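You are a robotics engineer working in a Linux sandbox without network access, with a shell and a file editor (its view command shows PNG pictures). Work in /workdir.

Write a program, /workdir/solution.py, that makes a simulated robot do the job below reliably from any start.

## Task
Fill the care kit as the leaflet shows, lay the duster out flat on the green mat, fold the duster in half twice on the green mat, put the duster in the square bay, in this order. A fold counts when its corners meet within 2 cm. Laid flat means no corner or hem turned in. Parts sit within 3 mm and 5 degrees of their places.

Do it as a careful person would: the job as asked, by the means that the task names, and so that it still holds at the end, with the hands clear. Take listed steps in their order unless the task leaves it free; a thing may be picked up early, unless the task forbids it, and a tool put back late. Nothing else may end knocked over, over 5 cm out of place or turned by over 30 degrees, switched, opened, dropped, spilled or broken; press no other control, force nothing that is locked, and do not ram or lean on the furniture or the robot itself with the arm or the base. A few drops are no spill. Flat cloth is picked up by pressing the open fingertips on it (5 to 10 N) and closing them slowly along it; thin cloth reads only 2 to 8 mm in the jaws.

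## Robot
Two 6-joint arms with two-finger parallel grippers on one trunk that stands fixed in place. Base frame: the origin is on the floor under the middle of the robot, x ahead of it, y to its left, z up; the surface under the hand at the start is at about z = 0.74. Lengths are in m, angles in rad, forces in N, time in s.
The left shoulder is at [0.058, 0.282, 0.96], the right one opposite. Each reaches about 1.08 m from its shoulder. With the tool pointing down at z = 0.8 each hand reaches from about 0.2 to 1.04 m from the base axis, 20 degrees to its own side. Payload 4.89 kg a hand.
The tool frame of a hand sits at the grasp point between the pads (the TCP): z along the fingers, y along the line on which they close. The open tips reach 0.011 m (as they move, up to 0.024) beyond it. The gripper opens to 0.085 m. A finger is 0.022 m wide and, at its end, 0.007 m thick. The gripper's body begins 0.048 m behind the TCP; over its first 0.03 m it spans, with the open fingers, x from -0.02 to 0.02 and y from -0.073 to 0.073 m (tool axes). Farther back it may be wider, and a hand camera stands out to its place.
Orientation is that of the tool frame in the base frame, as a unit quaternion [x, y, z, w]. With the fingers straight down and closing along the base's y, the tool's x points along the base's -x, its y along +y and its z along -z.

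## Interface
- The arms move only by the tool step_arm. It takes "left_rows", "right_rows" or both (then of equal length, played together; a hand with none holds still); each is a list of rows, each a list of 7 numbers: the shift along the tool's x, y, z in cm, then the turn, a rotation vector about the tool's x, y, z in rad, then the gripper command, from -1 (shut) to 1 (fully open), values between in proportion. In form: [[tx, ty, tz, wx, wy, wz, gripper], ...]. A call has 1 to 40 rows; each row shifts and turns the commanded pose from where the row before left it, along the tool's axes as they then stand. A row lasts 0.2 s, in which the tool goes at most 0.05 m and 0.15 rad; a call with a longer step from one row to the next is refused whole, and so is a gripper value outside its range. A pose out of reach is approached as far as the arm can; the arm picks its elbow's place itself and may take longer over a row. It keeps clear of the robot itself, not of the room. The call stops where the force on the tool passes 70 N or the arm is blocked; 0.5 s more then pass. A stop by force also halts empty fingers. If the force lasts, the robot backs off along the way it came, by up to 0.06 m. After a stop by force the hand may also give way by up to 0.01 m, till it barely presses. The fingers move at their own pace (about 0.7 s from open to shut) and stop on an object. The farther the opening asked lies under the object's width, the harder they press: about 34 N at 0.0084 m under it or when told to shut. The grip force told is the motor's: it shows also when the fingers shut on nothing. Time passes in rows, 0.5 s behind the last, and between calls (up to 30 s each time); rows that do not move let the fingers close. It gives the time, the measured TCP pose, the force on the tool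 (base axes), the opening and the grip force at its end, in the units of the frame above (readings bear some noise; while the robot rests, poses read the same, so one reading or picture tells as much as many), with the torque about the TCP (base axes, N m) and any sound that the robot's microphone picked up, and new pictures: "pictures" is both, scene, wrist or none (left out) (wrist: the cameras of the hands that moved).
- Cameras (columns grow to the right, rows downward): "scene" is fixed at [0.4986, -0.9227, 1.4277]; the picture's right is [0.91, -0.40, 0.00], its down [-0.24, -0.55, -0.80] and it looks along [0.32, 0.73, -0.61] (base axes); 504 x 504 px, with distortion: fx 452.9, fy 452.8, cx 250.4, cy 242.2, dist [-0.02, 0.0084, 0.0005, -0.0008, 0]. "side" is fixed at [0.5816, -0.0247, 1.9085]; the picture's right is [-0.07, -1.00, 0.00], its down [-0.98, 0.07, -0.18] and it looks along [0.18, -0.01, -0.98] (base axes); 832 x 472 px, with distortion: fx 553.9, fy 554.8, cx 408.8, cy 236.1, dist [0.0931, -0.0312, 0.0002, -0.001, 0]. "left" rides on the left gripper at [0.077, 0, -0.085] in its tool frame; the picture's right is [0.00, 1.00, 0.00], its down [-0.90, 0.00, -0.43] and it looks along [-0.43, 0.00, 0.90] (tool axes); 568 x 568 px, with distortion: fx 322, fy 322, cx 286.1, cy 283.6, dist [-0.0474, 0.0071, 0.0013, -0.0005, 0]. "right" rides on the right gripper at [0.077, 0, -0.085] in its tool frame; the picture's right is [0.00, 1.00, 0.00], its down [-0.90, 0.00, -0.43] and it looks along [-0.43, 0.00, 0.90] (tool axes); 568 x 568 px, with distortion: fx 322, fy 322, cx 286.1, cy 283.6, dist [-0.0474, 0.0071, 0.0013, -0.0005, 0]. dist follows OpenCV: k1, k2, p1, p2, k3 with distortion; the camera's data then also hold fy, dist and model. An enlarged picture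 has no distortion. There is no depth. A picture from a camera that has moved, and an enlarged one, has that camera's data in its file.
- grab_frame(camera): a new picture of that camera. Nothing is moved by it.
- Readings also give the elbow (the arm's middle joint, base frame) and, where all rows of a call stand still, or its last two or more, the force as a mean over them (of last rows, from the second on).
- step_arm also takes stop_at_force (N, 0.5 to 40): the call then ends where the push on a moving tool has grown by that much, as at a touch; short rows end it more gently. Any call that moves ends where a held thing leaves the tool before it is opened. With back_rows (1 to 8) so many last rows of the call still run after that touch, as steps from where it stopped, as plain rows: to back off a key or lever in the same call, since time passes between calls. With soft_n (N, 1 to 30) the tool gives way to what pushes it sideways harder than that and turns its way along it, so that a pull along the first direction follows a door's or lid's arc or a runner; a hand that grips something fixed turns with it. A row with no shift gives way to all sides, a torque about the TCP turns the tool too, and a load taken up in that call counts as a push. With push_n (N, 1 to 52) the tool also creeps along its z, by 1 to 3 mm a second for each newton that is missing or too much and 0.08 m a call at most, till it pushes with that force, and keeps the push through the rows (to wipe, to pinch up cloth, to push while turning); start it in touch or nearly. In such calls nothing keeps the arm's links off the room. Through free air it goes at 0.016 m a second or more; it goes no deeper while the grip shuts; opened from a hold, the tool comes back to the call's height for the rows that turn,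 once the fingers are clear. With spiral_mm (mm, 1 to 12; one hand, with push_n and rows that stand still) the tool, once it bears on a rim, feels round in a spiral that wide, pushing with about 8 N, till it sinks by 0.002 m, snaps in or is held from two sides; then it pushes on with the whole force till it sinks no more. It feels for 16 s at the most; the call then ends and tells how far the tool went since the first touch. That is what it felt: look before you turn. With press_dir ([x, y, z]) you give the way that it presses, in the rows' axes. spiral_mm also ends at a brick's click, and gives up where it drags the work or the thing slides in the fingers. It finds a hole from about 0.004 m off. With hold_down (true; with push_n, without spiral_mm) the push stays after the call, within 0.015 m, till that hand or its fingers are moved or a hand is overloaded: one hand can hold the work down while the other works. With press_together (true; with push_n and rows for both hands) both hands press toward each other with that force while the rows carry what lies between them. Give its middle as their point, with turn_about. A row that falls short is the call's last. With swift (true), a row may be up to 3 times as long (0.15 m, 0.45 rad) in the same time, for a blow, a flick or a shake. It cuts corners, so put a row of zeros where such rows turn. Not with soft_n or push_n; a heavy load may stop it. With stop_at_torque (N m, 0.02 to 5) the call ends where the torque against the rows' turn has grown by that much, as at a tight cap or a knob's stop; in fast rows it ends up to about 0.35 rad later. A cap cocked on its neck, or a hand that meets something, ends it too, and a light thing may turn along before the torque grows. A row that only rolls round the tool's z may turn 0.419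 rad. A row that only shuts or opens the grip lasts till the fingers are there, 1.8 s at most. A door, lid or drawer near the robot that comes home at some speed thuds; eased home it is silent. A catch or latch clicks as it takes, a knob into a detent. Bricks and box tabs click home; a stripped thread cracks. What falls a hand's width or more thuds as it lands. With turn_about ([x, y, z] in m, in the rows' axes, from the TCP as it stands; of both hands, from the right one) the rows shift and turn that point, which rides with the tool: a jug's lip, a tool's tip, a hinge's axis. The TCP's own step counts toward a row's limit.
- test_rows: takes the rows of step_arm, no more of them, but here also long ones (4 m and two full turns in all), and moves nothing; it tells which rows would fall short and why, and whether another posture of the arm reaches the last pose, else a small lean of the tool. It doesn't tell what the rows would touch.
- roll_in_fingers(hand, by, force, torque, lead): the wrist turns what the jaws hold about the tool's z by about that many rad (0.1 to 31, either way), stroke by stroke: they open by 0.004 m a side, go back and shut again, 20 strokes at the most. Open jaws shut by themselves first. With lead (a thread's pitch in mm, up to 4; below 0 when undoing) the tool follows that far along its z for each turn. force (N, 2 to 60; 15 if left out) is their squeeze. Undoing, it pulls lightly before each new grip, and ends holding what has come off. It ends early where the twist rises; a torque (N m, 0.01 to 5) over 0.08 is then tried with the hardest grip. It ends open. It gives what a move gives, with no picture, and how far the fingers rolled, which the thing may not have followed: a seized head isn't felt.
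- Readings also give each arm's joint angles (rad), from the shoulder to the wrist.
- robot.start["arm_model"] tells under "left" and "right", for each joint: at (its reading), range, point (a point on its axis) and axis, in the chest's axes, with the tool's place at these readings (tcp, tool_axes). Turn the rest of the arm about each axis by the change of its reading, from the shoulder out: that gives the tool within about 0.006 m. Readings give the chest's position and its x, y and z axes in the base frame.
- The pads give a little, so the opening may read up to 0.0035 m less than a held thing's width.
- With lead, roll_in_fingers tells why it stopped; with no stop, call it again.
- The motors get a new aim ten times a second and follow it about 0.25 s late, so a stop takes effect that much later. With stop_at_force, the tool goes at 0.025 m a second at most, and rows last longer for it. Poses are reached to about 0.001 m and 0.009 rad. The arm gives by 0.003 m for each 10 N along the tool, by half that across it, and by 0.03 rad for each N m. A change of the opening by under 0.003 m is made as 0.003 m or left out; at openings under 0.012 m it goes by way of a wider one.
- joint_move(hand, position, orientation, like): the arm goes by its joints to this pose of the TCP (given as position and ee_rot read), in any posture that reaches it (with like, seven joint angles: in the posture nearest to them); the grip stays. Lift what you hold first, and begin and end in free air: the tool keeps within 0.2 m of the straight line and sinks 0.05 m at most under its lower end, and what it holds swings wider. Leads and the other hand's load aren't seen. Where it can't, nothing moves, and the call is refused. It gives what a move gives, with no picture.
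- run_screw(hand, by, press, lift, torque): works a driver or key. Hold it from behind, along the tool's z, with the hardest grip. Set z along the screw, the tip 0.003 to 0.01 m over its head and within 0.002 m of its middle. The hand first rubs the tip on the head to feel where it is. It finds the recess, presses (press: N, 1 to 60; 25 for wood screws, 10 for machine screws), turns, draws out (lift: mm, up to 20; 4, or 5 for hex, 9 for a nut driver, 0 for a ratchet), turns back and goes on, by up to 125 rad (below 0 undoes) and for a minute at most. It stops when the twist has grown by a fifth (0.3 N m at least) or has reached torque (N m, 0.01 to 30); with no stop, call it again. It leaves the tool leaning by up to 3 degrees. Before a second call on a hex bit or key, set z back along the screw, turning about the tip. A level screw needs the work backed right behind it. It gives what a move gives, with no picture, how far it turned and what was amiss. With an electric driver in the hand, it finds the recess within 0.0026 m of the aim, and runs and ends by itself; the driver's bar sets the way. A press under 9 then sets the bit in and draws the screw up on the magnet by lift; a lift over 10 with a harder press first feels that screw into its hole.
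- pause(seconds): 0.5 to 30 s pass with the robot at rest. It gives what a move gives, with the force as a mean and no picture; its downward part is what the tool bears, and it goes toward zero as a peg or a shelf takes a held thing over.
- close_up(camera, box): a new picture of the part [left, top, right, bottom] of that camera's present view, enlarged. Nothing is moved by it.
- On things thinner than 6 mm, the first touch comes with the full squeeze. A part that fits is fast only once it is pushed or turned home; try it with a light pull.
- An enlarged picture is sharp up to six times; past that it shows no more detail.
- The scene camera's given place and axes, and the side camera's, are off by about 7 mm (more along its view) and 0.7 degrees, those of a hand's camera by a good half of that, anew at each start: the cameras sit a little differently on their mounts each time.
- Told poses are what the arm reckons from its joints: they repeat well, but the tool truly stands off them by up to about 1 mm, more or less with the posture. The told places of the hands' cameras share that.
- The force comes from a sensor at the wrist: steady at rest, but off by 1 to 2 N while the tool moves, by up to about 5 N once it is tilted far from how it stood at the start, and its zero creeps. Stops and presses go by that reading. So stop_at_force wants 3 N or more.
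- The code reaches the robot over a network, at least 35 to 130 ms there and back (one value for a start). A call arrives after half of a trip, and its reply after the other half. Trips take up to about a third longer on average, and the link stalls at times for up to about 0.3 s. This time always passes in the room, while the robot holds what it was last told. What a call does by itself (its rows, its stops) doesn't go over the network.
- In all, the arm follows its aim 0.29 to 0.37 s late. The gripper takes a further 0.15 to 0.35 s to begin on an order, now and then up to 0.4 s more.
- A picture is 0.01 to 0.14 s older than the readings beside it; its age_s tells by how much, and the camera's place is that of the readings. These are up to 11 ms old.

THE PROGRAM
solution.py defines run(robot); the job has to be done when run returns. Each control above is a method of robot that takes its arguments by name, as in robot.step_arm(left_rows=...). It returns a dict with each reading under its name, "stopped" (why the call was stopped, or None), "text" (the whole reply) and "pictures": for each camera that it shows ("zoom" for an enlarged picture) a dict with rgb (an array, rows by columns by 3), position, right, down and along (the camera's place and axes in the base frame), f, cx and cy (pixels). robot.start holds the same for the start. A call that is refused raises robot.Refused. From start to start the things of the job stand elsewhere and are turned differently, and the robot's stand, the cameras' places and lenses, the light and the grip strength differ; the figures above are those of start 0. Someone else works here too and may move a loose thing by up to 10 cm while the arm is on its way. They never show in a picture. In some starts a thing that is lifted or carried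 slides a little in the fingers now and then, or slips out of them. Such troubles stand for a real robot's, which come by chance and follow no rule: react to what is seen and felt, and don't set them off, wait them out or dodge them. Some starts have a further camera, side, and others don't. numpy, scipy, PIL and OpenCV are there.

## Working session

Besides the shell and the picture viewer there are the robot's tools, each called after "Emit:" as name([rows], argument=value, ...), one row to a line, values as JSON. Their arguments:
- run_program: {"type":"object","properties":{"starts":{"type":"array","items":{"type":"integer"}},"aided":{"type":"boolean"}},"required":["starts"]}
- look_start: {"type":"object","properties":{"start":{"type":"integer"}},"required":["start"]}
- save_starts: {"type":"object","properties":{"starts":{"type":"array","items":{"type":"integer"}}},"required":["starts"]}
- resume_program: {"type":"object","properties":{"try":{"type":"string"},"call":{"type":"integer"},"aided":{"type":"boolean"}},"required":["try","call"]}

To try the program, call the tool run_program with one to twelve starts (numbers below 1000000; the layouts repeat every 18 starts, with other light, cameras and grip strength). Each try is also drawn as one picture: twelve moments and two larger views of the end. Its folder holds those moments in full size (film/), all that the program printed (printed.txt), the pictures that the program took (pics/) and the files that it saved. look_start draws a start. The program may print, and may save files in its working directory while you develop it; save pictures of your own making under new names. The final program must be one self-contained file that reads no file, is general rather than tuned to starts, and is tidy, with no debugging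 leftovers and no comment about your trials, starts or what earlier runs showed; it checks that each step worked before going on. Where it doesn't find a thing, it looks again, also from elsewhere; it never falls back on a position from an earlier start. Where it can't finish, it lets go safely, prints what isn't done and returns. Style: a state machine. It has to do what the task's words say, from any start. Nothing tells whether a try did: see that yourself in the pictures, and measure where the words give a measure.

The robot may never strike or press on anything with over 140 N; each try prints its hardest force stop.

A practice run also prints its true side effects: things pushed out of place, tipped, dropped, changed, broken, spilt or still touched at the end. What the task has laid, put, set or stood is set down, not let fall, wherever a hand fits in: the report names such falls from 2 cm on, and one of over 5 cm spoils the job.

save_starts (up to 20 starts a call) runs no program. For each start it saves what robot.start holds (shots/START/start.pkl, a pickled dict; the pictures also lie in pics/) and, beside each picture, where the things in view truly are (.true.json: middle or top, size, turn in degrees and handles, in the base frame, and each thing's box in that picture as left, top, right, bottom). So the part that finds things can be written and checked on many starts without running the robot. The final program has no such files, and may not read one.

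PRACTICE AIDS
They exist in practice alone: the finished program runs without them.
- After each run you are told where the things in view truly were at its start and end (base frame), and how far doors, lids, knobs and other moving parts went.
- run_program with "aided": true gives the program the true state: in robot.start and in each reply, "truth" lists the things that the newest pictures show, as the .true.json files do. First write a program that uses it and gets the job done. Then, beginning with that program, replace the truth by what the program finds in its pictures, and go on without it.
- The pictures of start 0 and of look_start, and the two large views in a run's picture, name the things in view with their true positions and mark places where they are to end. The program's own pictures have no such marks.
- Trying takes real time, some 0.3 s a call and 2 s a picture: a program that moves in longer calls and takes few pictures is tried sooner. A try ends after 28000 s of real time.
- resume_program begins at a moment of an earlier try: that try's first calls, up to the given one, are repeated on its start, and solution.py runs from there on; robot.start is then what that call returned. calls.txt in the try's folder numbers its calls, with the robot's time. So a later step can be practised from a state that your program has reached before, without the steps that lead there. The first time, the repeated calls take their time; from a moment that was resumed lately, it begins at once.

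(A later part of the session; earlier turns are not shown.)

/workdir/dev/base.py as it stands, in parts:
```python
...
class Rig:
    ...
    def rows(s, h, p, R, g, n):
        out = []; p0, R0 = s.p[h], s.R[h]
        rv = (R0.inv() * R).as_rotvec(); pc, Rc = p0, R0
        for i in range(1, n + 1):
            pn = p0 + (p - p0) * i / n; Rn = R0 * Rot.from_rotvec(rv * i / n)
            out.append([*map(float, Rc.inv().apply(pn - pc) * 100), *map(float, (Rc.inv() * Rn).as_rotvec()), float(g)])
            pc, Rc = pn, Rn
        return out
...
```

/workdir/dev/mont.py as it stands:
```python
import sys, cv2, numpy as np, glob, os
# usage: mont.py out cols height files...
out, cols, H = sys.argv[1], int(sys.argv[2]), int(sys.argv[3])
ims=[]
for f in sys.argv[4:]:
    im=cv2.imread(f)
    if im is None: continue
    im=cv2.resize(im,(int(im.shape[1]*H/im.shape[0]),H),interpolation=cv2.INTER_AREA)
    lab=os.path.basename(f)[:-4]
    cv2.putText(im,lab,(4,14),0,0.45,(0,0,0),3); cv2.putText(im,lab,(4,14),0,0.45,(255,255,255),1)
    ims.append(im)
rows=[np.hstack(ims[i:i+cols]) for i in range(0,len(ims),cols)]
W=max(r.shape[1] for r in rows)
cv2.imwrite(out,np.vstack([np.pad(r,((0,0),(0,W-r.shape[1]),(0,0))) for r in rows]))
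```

Emit:
run_program(starts=[1,2,3,9,12,17], aided=true)

```text
start 1: the program ran to its end; ended at 28 s after 11 calls; force stops 0; side effects: care cloth is still touched; picture: runs/005_start1/film.png
truly, at the start (base frame, m): wax tin middle [0.648, 0.208, 0.753], turned 125.0 degrees; horsehair brush middle [0.775, 0.412, 0.756], turned -111.0 degrees; balm bottle middle [0.661, 0.297, 0.779], turned -122.0 degrees; edge slicker middle [0.644, 0.377, 0.771], turned 76.0 degrees; duster middle [0.904, 0.266, 0.764], its own corners [[0.924, 0.386, 0.745], [0.893, 0.266, 0.741], [0.989, 0.158, 0.741], [0.868, 0.337, 0.78]], 20% lying open; green mat top [0.79, -0.01, 0.74], turned -90.0 degrees; square bay top [0.738, -0.32, 0.745], turned -90.0 degrees; care kit tray middle [0.78, -0.32, 0.751], turned -90.0 degrees; door lever middle [0.389, 0.772, 1.021], turned to -0.0 degrees (shut 0.0, open 40.0)
truly, at the end (base frame, m): wax tin middle [0.648, 0.208, 0.753], turned 125.0 degrees; horsehair brush middle [0.775, 0.412, 0.756], turned -111.0 degrees; balm bottle middle [0.661, 0.297, 0.779], turned -122.0 degrees; edge slicker middle [0.644, 0.377, 0.771], turned 76.0 degrees; duster middle [0.807, 0.025, 0.756], its own corners [[0.78, 0.212, 0.767], [0.753, -0.056, 0.742], [0.86, -0.151, 0.743], [0.694, -0.004, 0.741]], 41% lying open; green mat top [0.79, -0.01, 0.74], turned -90.0 degrees; square bay top [0.738, -0.32, 0.745], turned -90.0 degrees; care kit tray middle [0.78, -0.32, 0.751], turned -90.0 degrees
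truly, parts that move: door lever turns from 0 (shut) to 40 (open) degrees: -0 at the start, -0 to -0 on the way, -0 at the end
1798304481.4615686
touch t=7.5 stop stopped in row 4 (left hand): the force on the tool changed by as much as was asked; the commanded pose now lies on the row's line, as far along as the tool got ('l', [0.9212, 0.3676, 0.7632], [0.1, 1.0, 2.1], 0.0432) ('r', [0.6196, -0.1809, 1.0298], [0.4, 0.1, 0.1], 0.0852) ([[0.922, 0.385, 0.743], [0.893, 0.266, 0.741], [0.989, 0.158, 0.741], [0.872, 0.337, 0.78]], 0.2, 0.821) real 16
pinch t=10.4 stop None ('l', [0.9218, 0.3683, 0.765], [1.7, -0.8, 6.5], 0.002) ('r', [0.6195, -0.1809, 1.0299], [0.2, 0.2, 0.0], 0.0852) ([[0.922, 0.387, 0.75], [0.893, 0.266, 0.741], [0.989, 0.158, 0.741], [0.873, 0.336, 0.775]], 0.19, 0.819) real 27
lift t=12.5 stop None ('l', [0.8703, 0.2887, 0.9758], [-0.2, -0.4, -0.7], 0.002) ('r', [0.5999, -0.4609, 1.0505], [-0.5, 0.4, 0.0], 0.0852) ([[0.87, 0.307, 0.961], [0.877, 0.308, 0.741], [0.95, 0.214, 0.752], [0.79, 0.307, 0.762]], 0.19, 0.98) real 39
lift t=15.1 stop None ('l', [0.7806, -0.0107, 1.2013], [0.6, 0.2, -0.6], 0.002) ('r', [0.5999, -0.46, 1.0503], [-0.1, -0.2, 0.1], 0.0852) ([[0.78, -0.009, 1.177], [0.753, -0.065, 0.95], [0.822, -0.061, 0.841], [0.708, -0.036, 1.0]], 0.11, 1.218) real 50
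shake t=17.1 stop None ('l', [0.7784, -0.0114, 1.2038], [1.1, -1.5, 0.0], 0.002) ('r', [0.5992, -0.4605, 1.0506], [-0.1, -0.8, 0.2], 0.0852) ([[0.778, -0.01, 1.18], [0.796, -0.043, 0.95], [0.821, -0.002, 0.845], [0.769, 0.01, 1.001]], 0.1, 1.22) real 57
lift t=19.4 stop None ('l', [0.7811, -0.1598, 1.1502], [0.8, -0.6, -0.4], 0.002) ('r', [0.6002, -0.4601, 1.0502], [0.0, -0.1, 0.1], 0.0852) ([[0.781, -0.158, 1.127], [0.771, -0.207, 0.896], [0.837, -0.197, 0.79], [0.72, -0.164, 0.947]], 0.1, 1.167) real 65
lift t=21.4 stop None ('l', [0.7806, -0.1405, 1.0807], [0.8, -0.8, -1.1], 0.002) ('r', [0.6001, -0.4602, 1.0502], [0.5, 0.4, -0.1], 0.0852) ([[0.781, -0.139, 1.057], [0.767, -0.166, 0.826], [0.816, -0.163, 0.741], [0.713, -0.133, 0.881]], 0.1, 1.097) real 72
lay t=24.2 stop None ('l', [0.7805, 0.2101, 0.7915], [0.9, -1.3, 0.1], 0.002) ('r', [0.6001, -0.4601, 1.0503], [0.2, 0.1, 0.1], 0.0852) ([[0.781, 0.212, 0.768], [0.753, -0.056, 0.742], [0.86, -0.151, 0.743], [0.694, -0.004, 0.741]], 0.41, 0.809) real 83
look t=27.6 stop None ('l', [0.7804, 0.2102, 0.7909], [1.1, -1.1, -0.3], 0.002) ('r', [0.7406, -0.0909, 0.98], [0.1, -0.2, -0.1], 0.0852) ([[0.78, 0.212, 0.767], [0.753, -0.056, 0.742], [0.86, -0.151, 0.743], [0.694, -0.004, 0.741]], 0.41, 0.808) real 93
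1798304574.306305

start 2: the program ran to its end; ended at 29 s after 11 calls; force stops 0; side effects: care cloth is still touched; picture: runs/005_start2/film.png
truly, at the start (base frame, m): wax tin middle [0.65, 0.256, 0.753], turned -92.0 degrees; horsehair brush middle [0.724, 0.436, 0.756], turned 81.0 degrees; balm bottle middle [0.719, 0.243, 0.779], turned 159.0 degrees; edge slicker middle [0.715, 0.308, 0.771], turned 84.0 degrees; duster middle [0.882, 0.293, 0.758], its own corners [[0.834, 0.402, 0.741], [0.89, 0.309, 0.741], [0.984, 0.25, 0.741], [0.81, 0.273, 0.741]], 23% lying open; green mat top [0.79, -0.01, 0.74], turned -90.0 degrees; square bay top [0.738, -0.32, 0.745], turned -90.0 degrees; care kit tray middle [0.78, -0.32, 0.751], turned -90.0 degrees; door lever middle [0.389, 0.772, 1.021], turned to -0.0 degrees (shut 0.0, open 40.0)
truly, at the end (base frame, m): wax tin middle [0.65, 0.256, 0.753], turned -92.0 degrees; horsehair brush middle [0.724, 0.436, 0.756], turned 81.0 degrees; balm bottle middle [0.719, 0.243, 0.779], turned 159.0 degrees; edge slicker middle [0.715, 0.308, 0.771], turned 84.0 degrees; duster middle [0.789, 0.035, 0.746], its own corners [[0.739, 0.214, 0.751], [0.754, -0.079, 0.747], [0.728, -0.12, 0.743], [0.925, 0.049, 0.741]], 46% lying open; green mat top [0.79, -0.01, 0.74], turned -90.0 degrees; square bay top [0.738, -0.32, 0.745], turned -90.0 degrees; care kit tray middle [0.78, -0.32, 0.751], turned -90.0 degrees; care kit leaflet middle [1.099, -0.23, 0.873], turned -80.0 degrees
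truly, parts that move: door lever turns from 0 (shut) to 40 (open) degrees: -0 at the start, -0 to -0 on the way, -0 at the end
1798304480.5491254
touch t=5.9 stop stopped in row 4 (left hand): the force on the tool changed by as much as was asked; the commanded pose now lies on the row's line, as far along as the tool got ('l', [0.8418, 0.3853, 0.7663], [0.0, 0.2, 1.3], 0.0423) ('r', [0.5681, -0.1802, 0.9941], [0.6, -0.2, 0.0], 0.0851) ([[0.836, 0.403, 0.741], [0.891, 0.308, 0.741], [0.984, 0.25, 0.741], [0.81, 0.272, 0.741]], 0.24, 0.798) real 14
pinch t=14.0 stop None ('l', [0.8418, 0.3859, 0.7673], [-0.3, 0.3, 5.9], 0.0021) ('r', [0.5679, -0.1802, 0.9942], [0.6, -0.2, 0.0], 0.0851) ([[0.822, 0.402, 0.741], [0.884, 0.307, 0.741], [0.984, 0.25, 0.741], [0.802, 0.261, 0.741]], 0.24, 0.795) real 56
lift t=16.1 stop None ('l', [0.7911, 0.3051, 0.9772], [0.2, -0.2, -0.7], 0.0021) ('r', [0.6006, -0.4604, 1.0502], [0.5, 0.4, -0.5], 0.0851) ([[0.775, 0.357, 0.95], [0.837, 0.319, 0.741], [0.982, 0.243, 0.758], [0.763, 0.281, 0.766]], 0.23, 0.969) real 64
lift t=18.7 stop None ('l', [0.7798, -0.0114, 1.1971], [0.7, 1.2, 0.3], 0.0021) ('r', [0.6006, -0.4605, 1.0501], [0.5, 0.1, 0.2], 0.0851) ([[0.783, 0.02, 1.15], [0.742, -0.105, 0.923], [0.739, -0.058, 0.846], [0.757, -0.124, 1.028]], 0.12, 1.208) real 71
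shake t=20.7 stop None ('l', [0.7778, -0.0118, 1.1996], [0.2, 0.6, 0.9], 0.0021) ('r', [0.5993, -0.4607, 1.0505], [-0.3, -0.2, 0.2], 0.0851) ([[0.783, 0.019, 1.153], [0.756, -0.077, 0.918], [0.737, -0.012, 0.837], [0.849, -0.086, 1.009]], 0.15, 1.203) real 78
lift t=22.2 stop None ('l', [0.78, -0.161, 1.1474], [0.6, 0.6, 0.1], 0.0021) ('r', [0.5998, -0.4603, 1.05], [0.5, 0.1, 0.1], 0.0851) ([[0.783, -0.131, 1.099], [0.764, -0.254, 0.869], [0.748, -0.201, 0.783], [0.783, -0.275, 0.965]], 0.12, 1.151) real 84
lift t=23.3 stop None ('l', [0.7796, -0.141, 1.0771], [0.4, 0.9, 0.7], 0.0021) ('r', [0.6, -0.46, 1.05], [0.7, 0.1, 0.4], 0.0851) ([[0.783, -0.112, 1.027], [0.766, -0.2, 0.794], [0.742, -0.171, 0.741], [0.803, -0.22, 0.881]], 0.11, 1.081) real 87
lay t=26.2 stop None ('l', [0.7803, 0.2101, 0.7881], [-0.1, 0.6, 0.7], 0.0021) ('r', [0.6, -0.4602, 1.05], [0.2, -0.1, -0.4], 0.0851) ([[0.74, 0.213, 0.751], [0.754, -0.08, 0.747], [0.728, -0.121, 0.743], [0.925, 0.049, 0.741]], 0.47, 0.791) real 97
look t=28.9 stop None ('l', [0.7794, 0.2107, 0.7874], [0.2, 0.8, 0.9], 0.0021) ('r', [0.7405, -0.0896, 0.9797], [0.1, -0.3, 0.0], 0.0851) ([[0.739, 0.214, 0.75], [0.754, -0.079, 0.747], [0.728, -0.12, 0.743], [0.925, 0.049, 0.741]], 0.46, 0.791) real 107
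1798304587.4457068

start 3: the program ran to its end; ended at 31 s after 11 calls; force stops 0; side effects: care cloth is still touched; picture: runs/005_start3/film.png
truly, at the start (base frame, m): wax tin middle [0.725, 0.244, 0.753], turned -62.0 degrees; horsehair brush middle [0.645, 0.254, 0.756], turned 6.0 degrees; balm bottle middle [0.671, 0.442, 0.779], turned -17.0 degrees; edge slicker middle [0.757, 0.354, 0.771], turned 117.0 degrees; duster middle [0.907, 0.333, 0.762], its own corners [[0.869, 0.446, 0.741], [0.887, 0.329, 0.741], [0.985, 0.302, 0.742], [0.839, 0.326, 0.741]], 18% lying open; green mat top [0.79, 0.04, 0.74], turned -90.0 degrees; square bay top [0.738, -0.27, 0.745], turned -90.0 degrees; care kit tray middle [0.78, -0.27, 0.751], turned -90.0 degrees
truly, at the end (base frame, m): wax tin middle [0.725, 0.244, 0.753], turned -62.0 degrees; horsehair brush middle [0.645, 0.254, 0.756], turned 6.0 degrees; balm bottle middle [0.671, 0.442, 0.779], turned -17.0 degrees; edge slicker middle [0.757, 0.354, 0.771], turned 117.0 degrees; duster middle [0.759, 0.087, 0.748], its own corners [[0.756, 0.267, 0.755], [0.74, -0.022, 0.75], [0.654, -0.071, 0.742], [0.761, 0.052, 0.744]], 37% lying open; green mat top [0.79, 0.04, 0.74], turned -90.0 degrees; square bay top [0.738, -0.27, 0.745], turned -90.0 degrees; care kit tray middle [0.78, -0.27, 0.751], turned -90.0 degrees
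1798304482.5706675
touch t=5.8 stop stopped in row 4 (left hand): the force on the tool changed by as much as was asked; the commanded pose now lies on the row's line, as far along as the tool got ('l', [0.8755, 0.429, 0.7638], [-0.8, -0.5, 1.8], 0.0422) ('r', [0.5561, -0.0704, 1.0596], [0.3, 0.1, 0.3], 0.0851) ([[0.866, 0.437, 0.741], [0.886, 0.329, 0.741], [0.985, 0.302, 0.741], [0.839, 0.327, 0.741]], 0.18, 0.812) real 14
pinch t=13.3 stop None ('l', [0.8759, 0.4293, 0.7655], [1.8, -0.5, 5.4], 0.0019) ('r', [0.556, -0.0704, 1.0597], [0.4, 0.1, 0.4], 0.0851) ([[0.854, 0.438, 0.745], [0.882, 0.324, 0.741], [0.987, 0.302, 0.741], [0.836, 0.32, 0.741]], 0.18, 0.81) real 46
lift t=15.6 stop None ('l', [0.8258, 0.3494, 0.9774], [0.1, 0.0, -0.3], 0.0019) ('r', [0.6003, -0.4106, 1.0498], [-0.1, 0.5, 0.3], 0.0851) ([[0.805, 0.384, 0.955], [0.838, 0.342, 0.741], [0.923, 0.296, 0.779], [0.755, 0.342, 0.781]], 0.2, 0.981) real 57
lift t=18.3 stop None ('l', [0.7807, 0.0411, 1.1985], [-1.7, 0.3, -0.6], 0.0019) ('r', [0.6001, -0.4103, 1.0497], [0.5, 0.1, 0.1], 0.0851) ([[0.778, 0.051, 1.148], [0.773, -0.021, 0.935], [0.744, 0.035, 0.856], [0.752, -0.012, 1.016]], 0.09, 1.211) real 66
shake t=20.2 stop None ('l', [0.7785, 0.0407, 1.2007], [-0.9, -0.3, 0.1], 0.0019) ('r', [0.5995, -0.4103, 1.0506], [-0.1, -0.4, 0.1], 0.0851) ([[0.776, 0.051, 1.15], [0.781, -0.021, 0.936], [0.74, 0.041, 0.859], [0.759, -0.032, 1.016]], 0.09, 1.214) real 73
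lift t=22.5 stop None ('l', [0.7808, -0.1079, 1.15], [-1.5, 0.2, -0.8], 0.0019) ('r', [0.5995, -0.4103, 1.0499], [0.3, -0.2, -0.1], 0.0851) ([[0.777, -0.098, 1.1], [0.786, -0.193, 0.888], [0.735, -0.155, 0.807], [0.755, -0.186, 0.969]], 0.09, 1.163) real 85
lift t=24.4 stop None ('l', [0.7807, -0.0896, 1.0797], [-1.6, 0.5, -0.3], 0.0019) ('r', [0.5994, -0.4104, 1.0498], [0.2, -0.3, 0.0], 0.0851) ([[0.777, -0.079, 1.03], [0.781, -0.16, 0.816], [0.744, -0.114, 0.741], [0.752, -0.162, 0.898]], 0.09, 1.093) real 94
lay t=27.3 stop None ('l', [0.7795, 0.2598, 0.7881], [-1.4, 0.0, -0.5], 0.0019) ('r', [0.5994, -0.4104, 1.0499], [0.5, -0.2, -0.2], 0.0851) ([[0.756, 0.267, 0.755], [0.74, -0.023, 0.75], [0.654, -0.071, 0.742], [0.759, 0.051, 0.744]], 0.37, 0.801) real 109
look t=30.7 stop None ('l', [0.7794, 0.2598, 0.7882], [-1.8, 0.2, -0.4], 0.0019) ('r', [0.7409, -0.0414, 0.9806], [0.0, -0.2, 0.5], 0.0851) ([[0.756, 0.267, 0.755], [0.74, -0.022, 0.75], [0.654, -0.071, 0.742], [0.761, 0.052, 0.744]], 0.37, 0.801) real 125
1798304607.7793784

start 9: the program ran to its end; ended at 26 s after 11 calls; force stops 0; side effects: care cloth is still touched; picture: runs/005_start9/film.png
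truly, at the start (base frame, m): wax tin middle [0.632, 0.248, 0.753], turned 54.0 degrees; horsehair brush middle [0.633, 0.386, 0.756], turned -170.0 degrees; balm bottle middle [0.713, 0.309, 0.779], turned 73.0 degrees; edge slicker middle [0.752, 0.253, 0.771], turned 0.0 degrees; duster middle [0.918, 0.38, 0.761], its own corners [[0.906, 0.497, 0.742], [0.922, 0.397, 0.741], [1.011, 0.267, 0.741], [0.853, 0.414, 0.748]], 20% lying open; green mat top [0.79, 0.04, 0.74], turned -90.0 degrees; square bay top [0.738, -0.27, 0.745], turned -90.0 degrees; care kit tray middle [0.78, -0.27, 0.751], turned -90.0 degrees
truly, at the end (base frame, m): wax tin middle [0.632, 0.248, 0.753], turned 54.0 degrees; horsehair brush middle [0.633, 0.386, 0.756], turned -170.0 degrees; balm bottle middle [0.713, 0.309, 0.779], turned 73.0 degrees; edge slicker middle [0.752, 0.253, 0.771], turned 0.0 degrees; duster middle [0.799, 0.083, 0.753], its own corners [[0.771, 0.264, 0.748], [0.806, 0.059, 0.753], [0.752, -0.11, 0.741], [0.722, 0.074, 0.741]], 43% lying open; green mat top [0.79, 0.04, 0.74], turned -90.0 degrees; square bay top [0.738, -0.27, 0.745], turned -90.0 degrees; care kit tray middle [0.78, -0.27, 0.751], turned -90.0 degrees; care kit leaflet middle [1.103, -0.227, 0.873], turned -87.0 degrees
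1798304481.0276694
touch t=7.7 stop stopped in row 4 (left hand): the force on the tool changed by as much as was asked; the commanded pose now lies on the row's line, as far along as the tool got ('l', [0.9085, 0.4789, 0.7654], [0.0, 1.1, 2.1], 0.0424) ('r', [0.5517, -0.097, 1.0458], [0.5, 0.1, 0.0], 0.0853) ([[0.909, 0.5, 0.751], [0.922, 0.396, 0.741], [1.009, 0.268, 0.75], [0.837, 0.407, 0.741]], 0.25, 0.797) real 18
pinch t=10.8 stop None ('l', [0.908, 0.4795, 0.7671], [0.0, 0.2, 6.2], 0.0029) ('r', [0.5516, -0.0971, 1.0459], [0.6, -0.2, -0.1], 0.0853) ([[0.894, 0.499, 0.749], [0.919, 0.395, 0.741], [1.01, 0.266, 0.747], [0.827, 0.4, 0.741]], 0.26, 0.793) real 33
lift t=13.2 stop None ('l', [0.8591, 0.3994, 0.9772], [0.0, 0.1, -0.3], 0.0023) ('r', [0.5988, -0.4105, 1.0494], [0.4, 0.2, 0.1], 0.0853) ([[0.856, 0.435, 0.951], [0.904, 0.415, 0.741], [1.005, 0.265, 0.761], [0.854, 0.408, 0.762]], 0.23, 0.975) real 45
lift t=15.9 stop None ('l', [0.7818, 0.0392, 1.1966], [1.7, 1.1, 2.0], 0.0023) ('r', [0.5989, -0.4099, 1.0493], [0.3, -0.2, 0.1], 0.0853) ([[0.774, 0.046, 1.154], [0.768, 0.032, 0.94], [0.786, -0.099, 0.868], [0.723, -0.034, 1.014]], 0.14, 1.211) real 56
shake t=17.9 stop None ('l', [0.7805, 0.0381, 1.1978], [1.2, 1.3, 1.6], 0.0023) ('r', [0.5991, -0.4102, 1.0498], [0.5, -0.1, 0.0], 0.0853) ([[0.777, 0.044, 1.153], [0.808, 0.065, 0.939], [0.794, -0.04, 0.854], [0.74, 0.006, 1.003]], 0.11, 1.212) real 64
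lift t=19.4 stop None ('l', [0.7816, -0.111, 1.1467], [1.4, 0.2, 2.2], 0.0023) ('r', [0.5989, -0.41, 1.0496], [0.3, -0.4, 0.3], 0.0853) ([[0.777, -0.105, 1.103], [0.783, -0.117, 0.882], [0.761, -0.239, 0.816], [0.728, -0.159, 0.957]], 0.13, 1.161) real 70
lift t=20.6 stop None ('l', [0.782, -0.0909, 1.0765], [0.7, 0.7, 2.1], 0.0023) ('r', [0.599, -0.4098, 1.0495], [0.1, -0.4, 0.3], 0.0853) ([[0.778, -0.085, 1.032], [0.784, -0.063, 0.816], [0.774, -0.192, 0.746], [0.733, -0.119, 0.884]], 0.12, 1.091) real 75
lay t=23.5 stop None ('l', [0.7808, 0.2602, 0.7904], [1.5, 0.3, 2.4], 0.0023) ('r', [0.599, -0.4098, 1.0495], [0.1, 0.1, -0.4], 0.0853) ([[0.771, 0.265, 0.748], [0.806, 0.059, 0.753], [0.752, -0.11, 0.741], [0.722, 0.074, 0.741]], 0.43, 0.805) real 84
look t=26.2 stop None ('l', [0.7808, 0.2601, 0.7903], [1.3, 1.3, 2.1], 0.0023) ('r', [0.7394, -0.0397, 0.9787], [0.1, -0.4, -0.1], 0.0853) ([[0.771, 0.264, 0.748], [0.806, 0.059, 0.753], [0.752, -0.11, 0.741], [0.722, 0.074, 0.741]], 0.43, 0.805) real 91
1798304572.1650405

start 12: the program ran to its end; ended at 31 s after 11 calls; force stops 0; side effects: care cloth is still touched; picture: runs/005_start12/film.png
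truly, at the start (base frame, m): wax tin middle [0.638, 0.283, 0.753], turned 171.0 degrees; horsehair brush middle [0.66, 0.391, 0.756], turned -31.0 degrees; balm bottle middle [0.79, 0.308, 0.779], turned -112.0 degrees; edge slicker middle [0.718, 0.26, 0.771], turned 170.0 degrees; duster middle [0.933, 0.228, 0.76], its own corners [[0.951, 0.367, 0.742], [0.92, 0.235, 0.741], [1.015, 0.11, 0.741], [0.846, 0.225, 0.742]], 28% lying open; green mat top [0.79, -0.06, 0.74], turned -90.0 degrees; square bay top [0.738, -0.37, 0.745], turned -90.0 degrees; care kit tray middle [0.78, -0.37, 0.751], turned -90.0 degrees; door lever middle [0.389, 0.722, 1.021], turned to -0.0 degrees (shut 0.0, open 40.0)
truly, at the end (base frame, m): wax tin middle [0.638, 0.283, 0.753], turned 171.0 degrees; horsehair brush middle [0.66, 0.391, 0.756], turned -31.0 degrees; balm bottle middle [0.79, 0.308, 0.779], turned -112.0 degrees; edge slicker middle [0.718, 0.26, 0.771], turned 170.0 degrees; duster middle [0.76, -0.016, 0.755], its own corners [[0.78, 0.158, 0.758], [0.791, -0.077, 0.741], [0.775, -0.217, 0.741], [0.814, -0.027, 0.741]], 35% lying open; green mat top [0.79, -0.06, 0.74], turned -90.0 degrees; square bay top [0.738, -0.37, 0.745], turned -90.0 degrees; care kit tray middle [0.78, -0.37, 0.751], turned -90.0 degrees
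truly, parts that move: door lever turns from 0 (shut) to 40 (open) degrees: -0 at the start, -0 to -0 on the way, -0 at the end
1798304480.1342766
touch t=5.8 stop stopped in row 4 (left hand): the force on the tool changed by as much as was asked; the commanded pose now lies on the row's line, as far along as the tool got ('l', [0.9497, 0.3493, 0.7636], [1.0, 0.7, 2.0], 0.0428) ('r', [0.6523, -0.2411, 0.9819], [0.2, 0.0, 0.0], 0.0853) ([[0.952, 0.369, 0.748], [0.921, 0.235, 0.741], [1.015, 0.11, 0.741], [0.84, 0.221, 0.742]], 0.29, 0.788) real 16
pinch t=13.6 stop None ('l', [0.9489, 0.3498, 0.7647], [0.0, 0.6, 6.1], 0.0027) ('r', [0.6522, -0.2411, 0.982], [0.2, -0.1, 0.1], 0.0853) ([[0.949, 0.37, 0.741], [0.922, 0.235, 0.741], [1.015, 0.11, 0.741], [0.839, 0.22, 0.742]], 0.28, 0.787) real 45
lift t=16.6 stop None ('l', [0.8986, 0.2702, 0.9788], [0.9, 0.5, 1.1], 0.0027) ('r', [0.6002, -0.5095, 1.0502], [0.0, -0.1, 0.5], 0.0853) ([[0.899, 0.291, 0.955], [0.863, 0.29, 0.741], [1.014, 0.107, 0.741], [0.843, 0.256, 0.757]], 0.24, 0.982) real 57
lift t=19.2 stop None ('l', [0.7779, -0.0589, 1.1988], [0.2, 0.8, 5.5], 0.0027) ('r', [0.6002, -0.5096, 1.0502], [0.2, -0.4, 0.6], 0.0853) ([[0.779, -0.061, 1.167], [0.778, -0.102, 0.97], [0.758, -0.15, 0.862], [0.826, -0.115, 1.006]], 0.09, 1.22) real 65
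shake t=21.3 stop None ('l', [0.7768, -0.06, 1.1997], [0.2, 0.8, 5.4], 0.0027) ('r', [0.6002, -0.5104, 1.0499], [0.2, -0.4, 0.3], 0.0853) ([[0.778, -0.063, 1.168], [0.826, -0.086, 0.98], [0.789, -0.125, 0.86], [0.86, -0.098, 1.026]], 0.08, 1.221) real 76
lift t=22.8 stop None ('l', [0.7774, -0.2088, 1.1488], [-0.2, 0.3, 5.3], 0.0027) ('r', [0.5998, -0.5104, 1.0503], [0.3, 0.2, -0.6], 0.0853) ([[0.778, -0.212, 1.117], [0.771, -0.251, 0.92], [0.714, -0.286, 0.813], [0.797, -0.27, 0.953]], 0.1, 1.17) real 84
lift t=24.6 stop None ('l', [0.7787, -0.1892, 1.0788], [-0.3, 0.1, 5.1], 0.0027) ('r', [0.6004, -0.5102, 1.0498], [0.4, -0.1, 0.4], 0.0853) ([[0.779, -0.192, 1.047], [0.789, -0.227, 0.851], [0.761, -0.284, 0.746], [0.817, -0.245, 0.886]], 0.09, 1.101) real 91
lay t=27.5 stop None ('l', [0.7798, 0.1613, 0.7889], [0.9, 0.1, 4.3], 0.0027) ('r', [0.6005, -0.5101, 1.0498], [0.3, -0.9, 0.4], 0.0853) ([[0.78, 0.158, 0.757], [0.791, -0.077, 0.741], [0.775, -0.217, 0.741], [0.814, -0.027, 0.743]], 0.34, 0.811) real 105
look t=30.9 stop None ('l', [0.78, 0.1607, 0.7893], [0.3, 1.1, 5.1], 0.0027) ('r', [0.74, -0.1409, 0.9793], [0.2, -0.6, 0.3], 0.0853) ([[0.78, 0.158, 0.758], [0.791, -0.077, 0.741], [0.775, -0.217, 0.741], [0.814, -0.027, 0.741]], 0.35, 0.811) real 125
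1798304605.4136825

start 17: the program ran to its end; ended at 24 s after 11 calls; force stops 0; side effects: care cloth is still touched; picture: runs/005_start17/film.png
truly, at the start (base frame, m): wax tin middle [0.643, 0.333, 0.753], turned -113.0 degrees; horsehair brush middle [0.741, 0.527, 0.756], turned -109.0 degrees; balm bottle middle [0.827, 0.547, 0.779], turned -77.0 degrees; edge slicker middle [0.606, 0.447, 0.771], turned 14.0 degrees; duster middle [0.877, 0.313, 0.76], its own corners [[0.825, 0.404, 0.741], [0.87, 0.322, 0.741], [0.99, 0.241, 0.741], [0.8, 0.305, 0.741]], 24% lying open; green mat top [0.79, 0.09, 0.74], turned -90.0 degrees; square bay top [0.738, -0.22, 0.745], turned -90.0 degrees; care kit tray middle [0.78, -0.22, 0.751], turned -90.0 degrees; door lever middle [0.389, 0.872, 1.021], turned to -0.0 degrees (shut 0.0, open 40.0)
truly, at the end (base frame, m): wax tin middle [0.643, 0.333, 0.753], turned -113.0 degrees; horsehair brush middle [0.741, 0.527, 0.756], turned -109.0 degrees; balm bottle middle [0.827, 0.547, 0.779], turned -77.0 degrees; edge slicker middle [0.606, 0.447, 0.771], turned 14.0 degrees; duster middle [0.779, 0.191, 0.755], its own corners [[0.74, 0.288, 0.741], [0.832, 0.136, 0.748], [0.762, 0.028, 0.741], [0.765, 0.171, 0.743]], 33% lying open; green mat top [0.79, 0.09, 0.74], turned -90.0 degrees; square bay top [0.738, -0.22, 0.745], turned -90.0 degrees; care kit tray middle [0.78, -0.22, 0.751], turned -90.0 degrees
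truly, parts that move: door lever turns from 0 (shut) to 40 (open) degrees: -0 at the start, -0 to -0 on the way, -0 at the end
1798304481.8862436
touch t=5.6 stop stopped in row 3 (left hand): the force on the tool changed by as much as was asked; the commanded pose now lies on the row's line, as far along as the tool got ('l', [0.8343, 0.3885, 0.769], [0.5, 0.4, 2.0], 0.0432) ('r', [0.6552, -0.1099, 0.9968], [0.4, 0.1, 0.5], 0.0852) ([[0.825, 0.387, 0.741], [0.874, 0.316, 0.741], [0.99, 0.241, 0.741], [0.8, 0.3, 0.741]], 0.26, 0.79) real 13
pinch t=8.9 stop None ('l', [0.8341, 0.3884, 0.7687], [0.8, -0.4, 4.9], 0.0029) ('r', [0.6551, -0.11, 0.9969], [0.1, 0.2, 0.6], 0.0852) ([[0.815, 0.383, 0.741], [0.859, 0.314, 0.741], [0.985, 0.254, 0.741], [0.79, 0.292, 0.741]], 0.26, 0.79) real 28
lift t=10.8 stop None ('l', [0.7831, 0.3089, 0.9774], [0.7, -0.1, -0.7], 0.0029) ('r', [0.6003, -0.3602, 1.0503], [0.4, 0.5, 0.4], 0.0852) ([[0.746, 0.353, 0.935], [0.781, 0.33, 0.786], [0.849, 0.33, 0.741], [0.748, 0.324, 0.791]], 0.14, 0.971) real 38
lift t=13.0 stop None ('l', [0.7794, 0.0906, 1.1982], [-0.7, 0.0, -0.3], 0.0029) ('r', [0.6003, -0.3603, 1.0502], [0.3, -0.2, 0.5], 0.0852) ([[0.77, 0.12, 1.125], [0.797, 0.064, 1.022], [0.8, 0.022, 0.927], [0.757, 0.086, 1.027]], 0.12, 1.207) real 48
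shake t=14.9 stop None ('l', [0.7756, 0.0898, 1.2027], [-1.2, -0.7, 1.8], 0.0029) ('r', [0.5989, -0.3613, 1.0517], [0.9, -0.9, 0.4], 0.0852) ([[0.766, 0.105, 1.125], [0.842, 0.054, 1.037], [0.794, 0.036, 0.925], [0.793, 0.107, 1.035]], 0.09, 1.211) real 56
lift t=16.4 stop None ('l', [0.7788, -0.0596, 1.1485], [-0.6, 0.2, 0.5], 0.0029) ('r', [0.5998, -0.3596, 1.0502], [0.3, 0.0, 0.6], 0.0852) ([[0.767, -0.036, 1.073], [0.813, -0.117, 0.974], [0.744, -0.124, 0.873], [0.76, -0.059, 0.973]], 0.12, 1.158) real 62
lift t=17.5 stop None ('l', [0.7796, -0.0395, 1.0789], [-0.8, -0.3, 0.5], 0.0029) ('r', [0.5998, -0.3597, 1.0502], [0.2, 0.0, 0.6], 0.0852) ([[0.771, -0.013, 1.004], [0.824, -0.075, 0.906], [0.783, -0.048, 0.801], [0.762, -0.026, 0.906]], 0.1, 1.088) real 70
lay t=20.4 stop None ('l', [0.7795, 0.3106, 0.7882], [-0.5, -0.7, 0.2], 0.0029) ('r', [0.5998, -0.3597, 1.0502], [0.4, 0.5, 0.4], 0.0852) ([[0.74, 0.288, 0.741], [0.832, 0.136, 0.748], [0.761, 0.028, 0.741], [0.765, 0.17, 0.743]], 0.33, 0.798) real 83
look t=23.7 stop None ('l', [0.7794, 0.3104, 0.7879], [-0.4, -0.4, 0.5], 0.0029) ('r', [0.7404, 0.0088, 0.9808], [0.5, -0.3, 0.3], 0.0852) ([[0.74, 0.288, 0.741], [0.832, 0.136, 0.748], [0.762, 0.028, 0.741], [0.765, 0.171, 0.743]], 0.33, 0.798) real 95
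1798304577.2053182
```

```bash
cd /workdir; python3 dev/mont.py dev/m.png 3 560 $(for s in 1 2 3 9 12 17; do ls runs/005_start$s/pics/*right.png | tail -1; done)
```

```text
(no output)
```

View /workdir/dev/m.png

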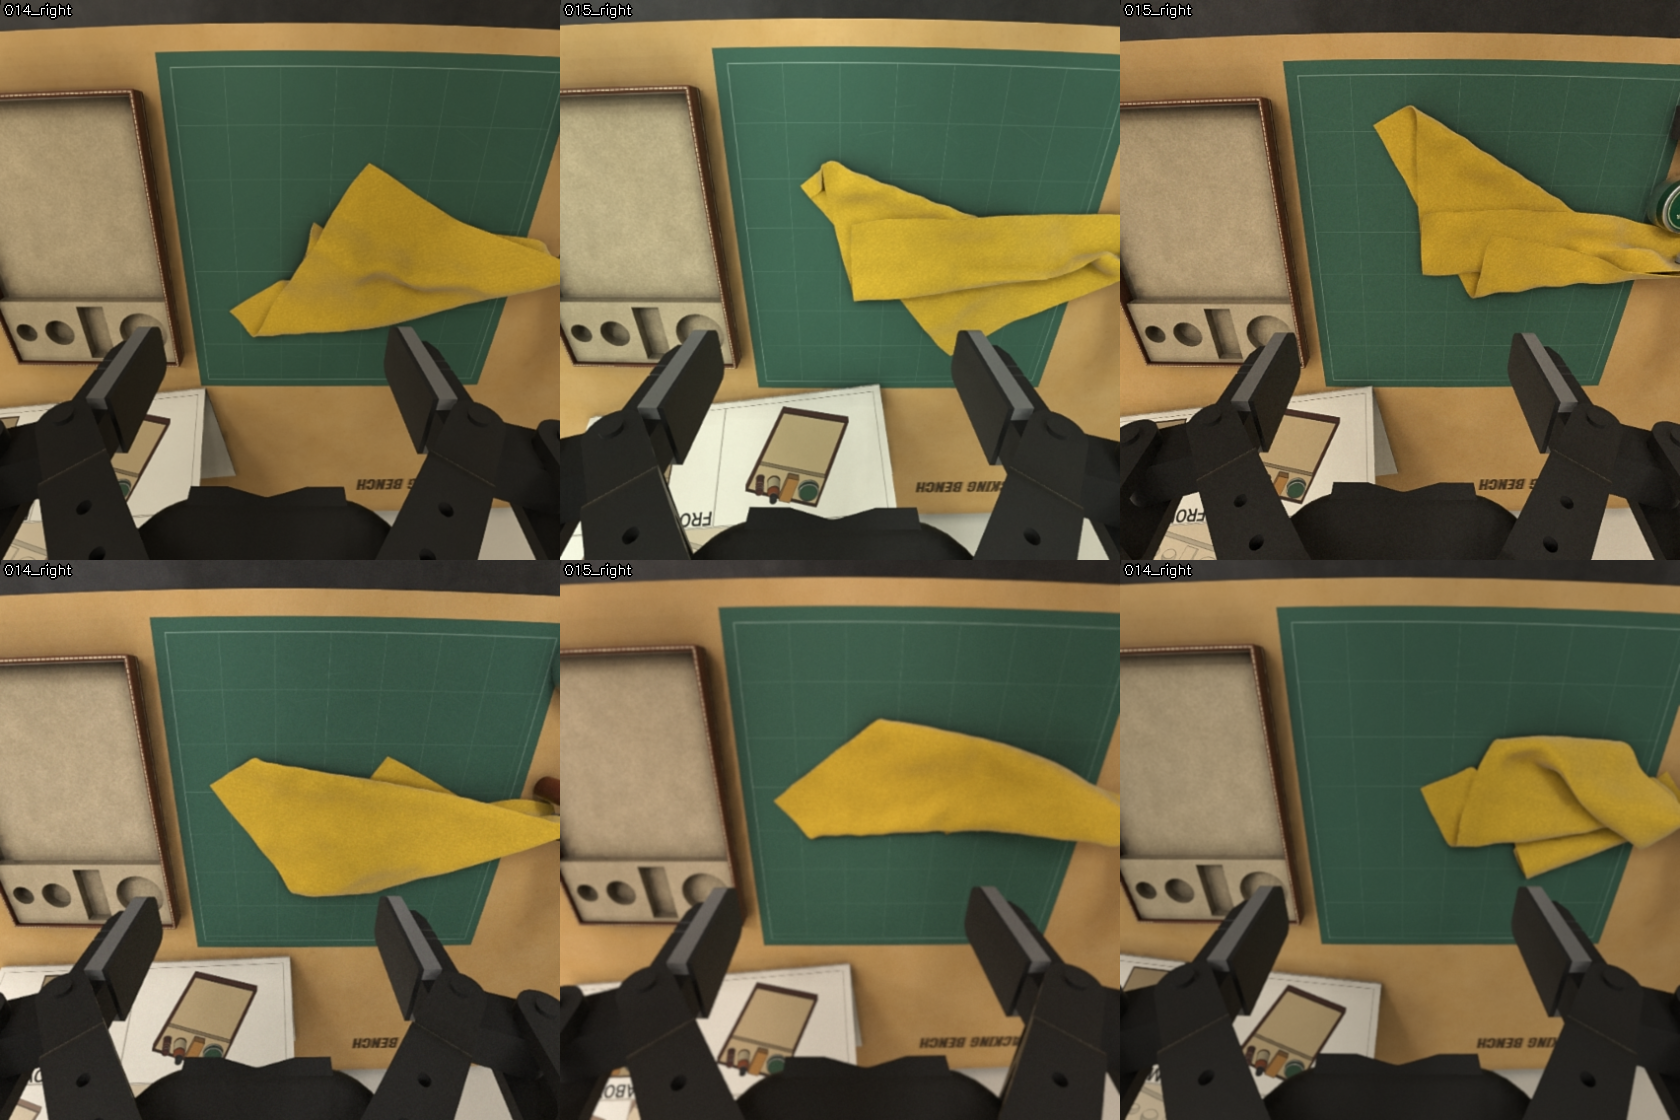

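```bash
cd /workdir && cat > dev/mo.py <<'EOF'
import time, pickle, os, sys
import numpy as np, cv2
from scipy.spatial.transform import Rotation as Rot
T0 = time.time()
HANDS = ('left', 'right')
LOG = open('log.txt', 'w') if os.getcwd().startswith('/workdir/runs') else sys.stdout
def log(*a):
    print(*a, file=LOG, flush=True)
def thing(r, name):
    for t in r.get('truth') or []:
        if t['name'] == name: return t
def brief(r, tag=''):
    d = thing(r, 'duster')
    log(tag, 't=%.1f' % r['clock'], 'STOP' if r['stopped'] else '', *['%s%s F%s w%.1f' % (h[0], np.round(r[h + '_position'],3).tolist(), r[h + '_wrist_force'], 1000*r[h + '_gripper_width']) for h in HANDS], (d['own_corners'], d['lies_open'], d['top_z']) if d else '', 'real %.0f' % (time.time() - T0))
def down(yaw=0.0, lean=(0, 0)):
    """Fingers down, turned by yaw about the vertical, then leaned by |lean| so the tips point toward lean."""
    return Rot.from_rotvec([lean[1], -lean[0], 0]) * Rot.from_euler('z', yaw) * Rot.from_quat([0, 1, 0, 0])
def grip(w): return float(np.clip(w / 0.0425 - 1, -1, 1))
class Rig:
    def __init__(s, robot):
        s.r = robot; s.last = robot.start
        s.g = {h: (-1.0 if s.width(h) < 0.01 else grip(s.width(h))) for h in HANDS}
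    def pos(s, h): return np.array(s.last[h + '_position'])
    def rot(s, h): return Rot.from_quat(s.last[h + '_ee_rot'])
    def width(s, h): return s.last[h + '_gripper_width']
    def go(s, *ways, step=0.045, nmin=1, turn=0.14, tag=None, **kw):
        """ways: dicts hand -> (pos, rot, grip)"""
        hands = [h for h in HANDS if any(h in w for w in ways)]
        at = {h: (s.pos(h), s.rot(h)) for h in hands}; rows = {h: [] for h in hands}
        for w in ways:
            n = w.get('n', nmin); to = {}; g0 = dict(s.g)
            for h in hands:
                t = tuple(w.get(h, ())) + (None,) * 3
                to[h] = (at[h][0] if t[0] is None else np.array(t[0], float), at[h][1] if t[1] is None else t[1])
                if t[2] is not None: s.g[h] = t[2]
                n = max(n, int(np.ceil(np.linalg.norm(to[h][0] - at[h][0]) / w.get('step', step))), int(np.ceil((at[h][1].inv() * to[h][1]).magnitude() / turn)))
            for h in hands:
                dp = (to[h][0] - at[h][0]) / n; rv = (at[h][1].inv() * to[h][1]).as_rotvec() / n
                for i in range(n):
                    Rc = at[h][1] * Rot.from_rotvec(rv * i)
                    gg = g0[h] + (s.g[h] - g0[h]) * (i + 1) / n if w.get('ramp') else s.g[h]
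                    rows[h].append([*map(float, Rc.inv().apply(dp) * 100), *map(float, rv), float(np.clip(gg,-1,1))])
                at[h] = to[h]
        N = len(rows[hands[0]]); pics = kw.pop('pictures', None)
        for i in range(0, N, 40):
            k = dict(kw)
            if pics and i + 40 >= N: k['pictures'] = pics
            s.last = s.r.step_arm(**{h + '_rows': rows[h][i:i + 40] for h in hands}, **k)
            if s.last['stopped']: break
        if tag: brief(s.last, tag)
        if s.last['stopped'] and 'stop_at_force' not in kw: log('   STOPPED', s.last['stopped'])
        return s.last
    def pinch(s, T, op=0.04, push=6):
        """T: hand -> (xy, R)"""
        s.go({h: ([*T[h][0], 0.86], T[h][1], grip(op)) for h in T}, {h: ([*T[h][0], 0.769],) for h in T})
        s.go({h: ([*T[h][0], 0.765],) for h in T}, tag='near')
        s.go({**{h: (None, None, -1) for h in T}, 'n': 6, 'ramp': True}, {**{h: () for h in T}, 'n': 1}, push_n=push, tag='pinch')
EOF
cat > solution.py <<'EOF'
import sys; sys.path.insert(0,'/workdir/dev')
from mo import *
def run(robot):
    g = Rig(robot); c=-0.01
    k=np.array(thing(robot.start,'duster')['own_corners'])
    g.pinch({'right':(k[3,:2]+[0.017,0.002],down(np.pi/2-np.pi/2))})
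    g.go({'right':([0.72,c-0.10,0.9],),'left':([0.76,c+0.12,0.9],down(np.pi/2))},{'right':([0.76,c-0.10,1.1],down(0.78,(0.6,0))),'left':([0.76,c+0.11,1.1],down(0.78,(0.6,0)))},tag='lift',pictures='both')
    g.go({'right':([0.76,c-0.16,1.1],),'left':([0.76,c+0.17,1.1],)},step=0.005,stop_at_force=3,tag='stretch',pictures='both'); log(g.last['stopped'])
    g.last=robot.pause(seconds=0.6); brief(g.last,'pause')
    yl,yr=g.pos('left')[1]-0.003,g.pos('right')[1]+0.003
    g.go({'right':([0.92,yr,1.07],),'left':([0.92,yl,1.07],)},tag='far')
    g.go({'right':([0.92,yr,1.02],),'left':([0.92,yl,1.02],)},{'right':([0.65,yr,0.775],),'left':([0.65,yl,0.775],)},step=0.03,tag='lay',pictures='both')
    g.go({'right':(None,None,grip(0.04)),'left':(None,None,grip(0.04)),'n':4},{'right':([0.62,yr-0.02,0.85],),'left':([0.62,yl+0.02,0.85],)},{'right':([0.78,c,1.05],down(),1),'left':([0.65,c+0.35,1.0],down(),1)},tag='look',pictures='both')
EOF
```

```text
(no output)
```

Emit:
resume_program(try="005_start1", call=11, aided=true)

```text
start 1: the program ran to its end; ended at 56 s after 9 calls; force stops 0; side effects: none; picture: runs/006_start1/film.png
truly, at the start (base frame, m): wax tin middle [0.648, 0.208, 0.753], turned 125.0 degrees; horsehair brush middle [0.775, 0.412, 0.756], turned -111.0 degrees; balm bottle middle [0.661, 0.297, 0.779], turned -122.0 degrees; edge slicker middle [0.644, 0.377, 0.771], turned 76.0 degrees; duster middle [0.904, 0.266, 0.764], its own corners [[0.924, 0.386, 0.745], [0.893, 0.266, 0.741], [0.989, 0.158, 0.741], [0.868, 0.337, 0.78]], 20% lying open; green mat top [0.79, -0.01, 0.74], turned -90.0 degrees; square bay top [0.738, -0.32, 0.745], turned -90.0 degrees; care kit tray middle [0.78, -0.32, 0.751], turned -90.0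 degrees; door lever middle [0.389, 0.772, 1.021], turned to -0.0 degrees (shut 0.0, open 40.0)
truly, at the end (base frame, m): wax tin middle [0.648, 0.208, 0.753], turned 125.0 degrees; horsehair brush middle [0.775, 0.412, 0.756], turned -111.0 degrees; balm bottle middle [0.661, 0.297, 0.779], turned -122.0 degrees; edge slicker middle [0.644, 0.377, 0.771], turned 76.0 degrees; duster middle [0.767, -0.019, 0.744], its own corners [[0.624, 0.126, 0.761], [0.907, 0.117, 0.741], [0.905, -0.178, 0.741], [0.642, -0.139, 0.741]], 86% lying open; green mat top [0.79, -0.01, 0.74], turned -90.0 degrees; square bay top [0.738, -0.32, 0.745], turned -90.0 degrees; care kit tray middle [0.78, -0.32, 0.751], turned -90.0 degrees
truly, parts that move: door lever turns from 0 (shut) to 40 (open) degrees: -0 at the start, -0 to -0 on the way, -0 at the end
```

```bash
cd /workdir; d=$(ls -d runs/* | tail -1); cat $d/log.txt; python3 dev/mont.py dev/m.png 5 330 $(ls $d/pics/*.png | tail -12)
```

```text
near t=31.4  l[0.781, 0.21, 0.791] F[0.6, -0.9, -0.4] w2.0 r[0.711, -0.002, 0.765] F[-0.1, 0.1, 0.4] w39.6 ([[0.781, 0.212, 0.767], [0.753, -0.056, 0.742], [0.86, -0.151, 0.743], [0.694, -0.004, 0.741]], 0.41, 0.809) real 75
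pinch t=39.9  l[0.781, 0.21, 0.791] F[0.6, -1.4, -0.6] w2.0 r[0.712, -0.001, 0.766] F[0.8, 0.5, 7.5] w7.2 ([[0.78, 0.212, 0.767], [0.738, -0.049, 0.741], [0.86, -0.151, 0.743], [0.69, -0.009, 0.741]], 0.41, 0.808) real 92
lift t=43.4  l[0.76, 0.1, 1.1] F[-1.0, -0.6, 0.6] w2.0 r[0.761, -0.112, 1.096] F[0.5, 3.0, -2.1] w2.0 ([[0.78, 0.113, 1.094], [0.746, 0.107, 0.814], [0.826, -0.138, 0.85], [0.777, -0.126, 1.063]], 0.16, 1.098) real 101
stretch t=45.0 STOP l[0.759, 0.11, 1.099] F[-1.0, -1.8, 0.9] w2.0 r[0.76, -0.124, 1.098] F[0.0, 4.1, -2.4] w2.0 ([[0.779, 0.124, 1.094], [0.758, 0.105, 0.812], [0.831, -0.15, 0.852], [0.776, -0.137, 1.063]], 0.13, 1.097) real 107
stopped in row 5 (left hand): the force on the tool changed by as much as was asked; the commanded pose now lies on the row's line, as far along as the tool got
pause t=46.2  l[0.76, 0.111, 1.1] F[-1.1, -2.3, 0.9] w2.0 r[0.76, -0.124, 1.096] F[0.4, 4.3, -2.3] w2.0 ([[0.78, 0.124, 1.094], [0.767, 0.106, 0.813], [0.83, -0.151, 0.85], [0.776, -0.136, 1.062]], 0.13, 1.098) real 110
far t=48.5  l[0.919, 0.107, 1.071] F[-0.8, -0.5, 1.0] w2.0 r[0.92, -0.121, 1.07] F[0.2, 2.7, -2.4] w2.0 ([[0.939, 0.12, 1.066], [0.942, 0.103, 0.786], [1.012, -0.145, 0.828], [0.935, -0.134, 1.036]], 0.13, 1.069) real 116
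lay t=52.2  l[0.65, 0.108, 0.775] F[-1.3, -1.1, 4.2] w2.0 r[0.649, -0.121, 0.777] F[0.7, 3.2, -1.7] w2.0 ([[0.67, 0.121, 0.77], [0.907, 0.117, 0.741], [0.905, -0.178, 0.741], [0.664, -0.134, 0.743]], 0.83, 0.774) real 126
look t=56.1  l[0.65, 0.34, 1.0] F[-0.3, 0.2, 0.9] w84.8 r[0.78, -0.009, 1.05] F[-0.3, 0.5, 0.4] w85.2 ([[0.624, 0.126, 0.761], [0.907, 0.117, 0.741], [0.905, -0.178, 0.741], [0.642, -0.139, 0.741]], 0.86, 0.767) real 134
```

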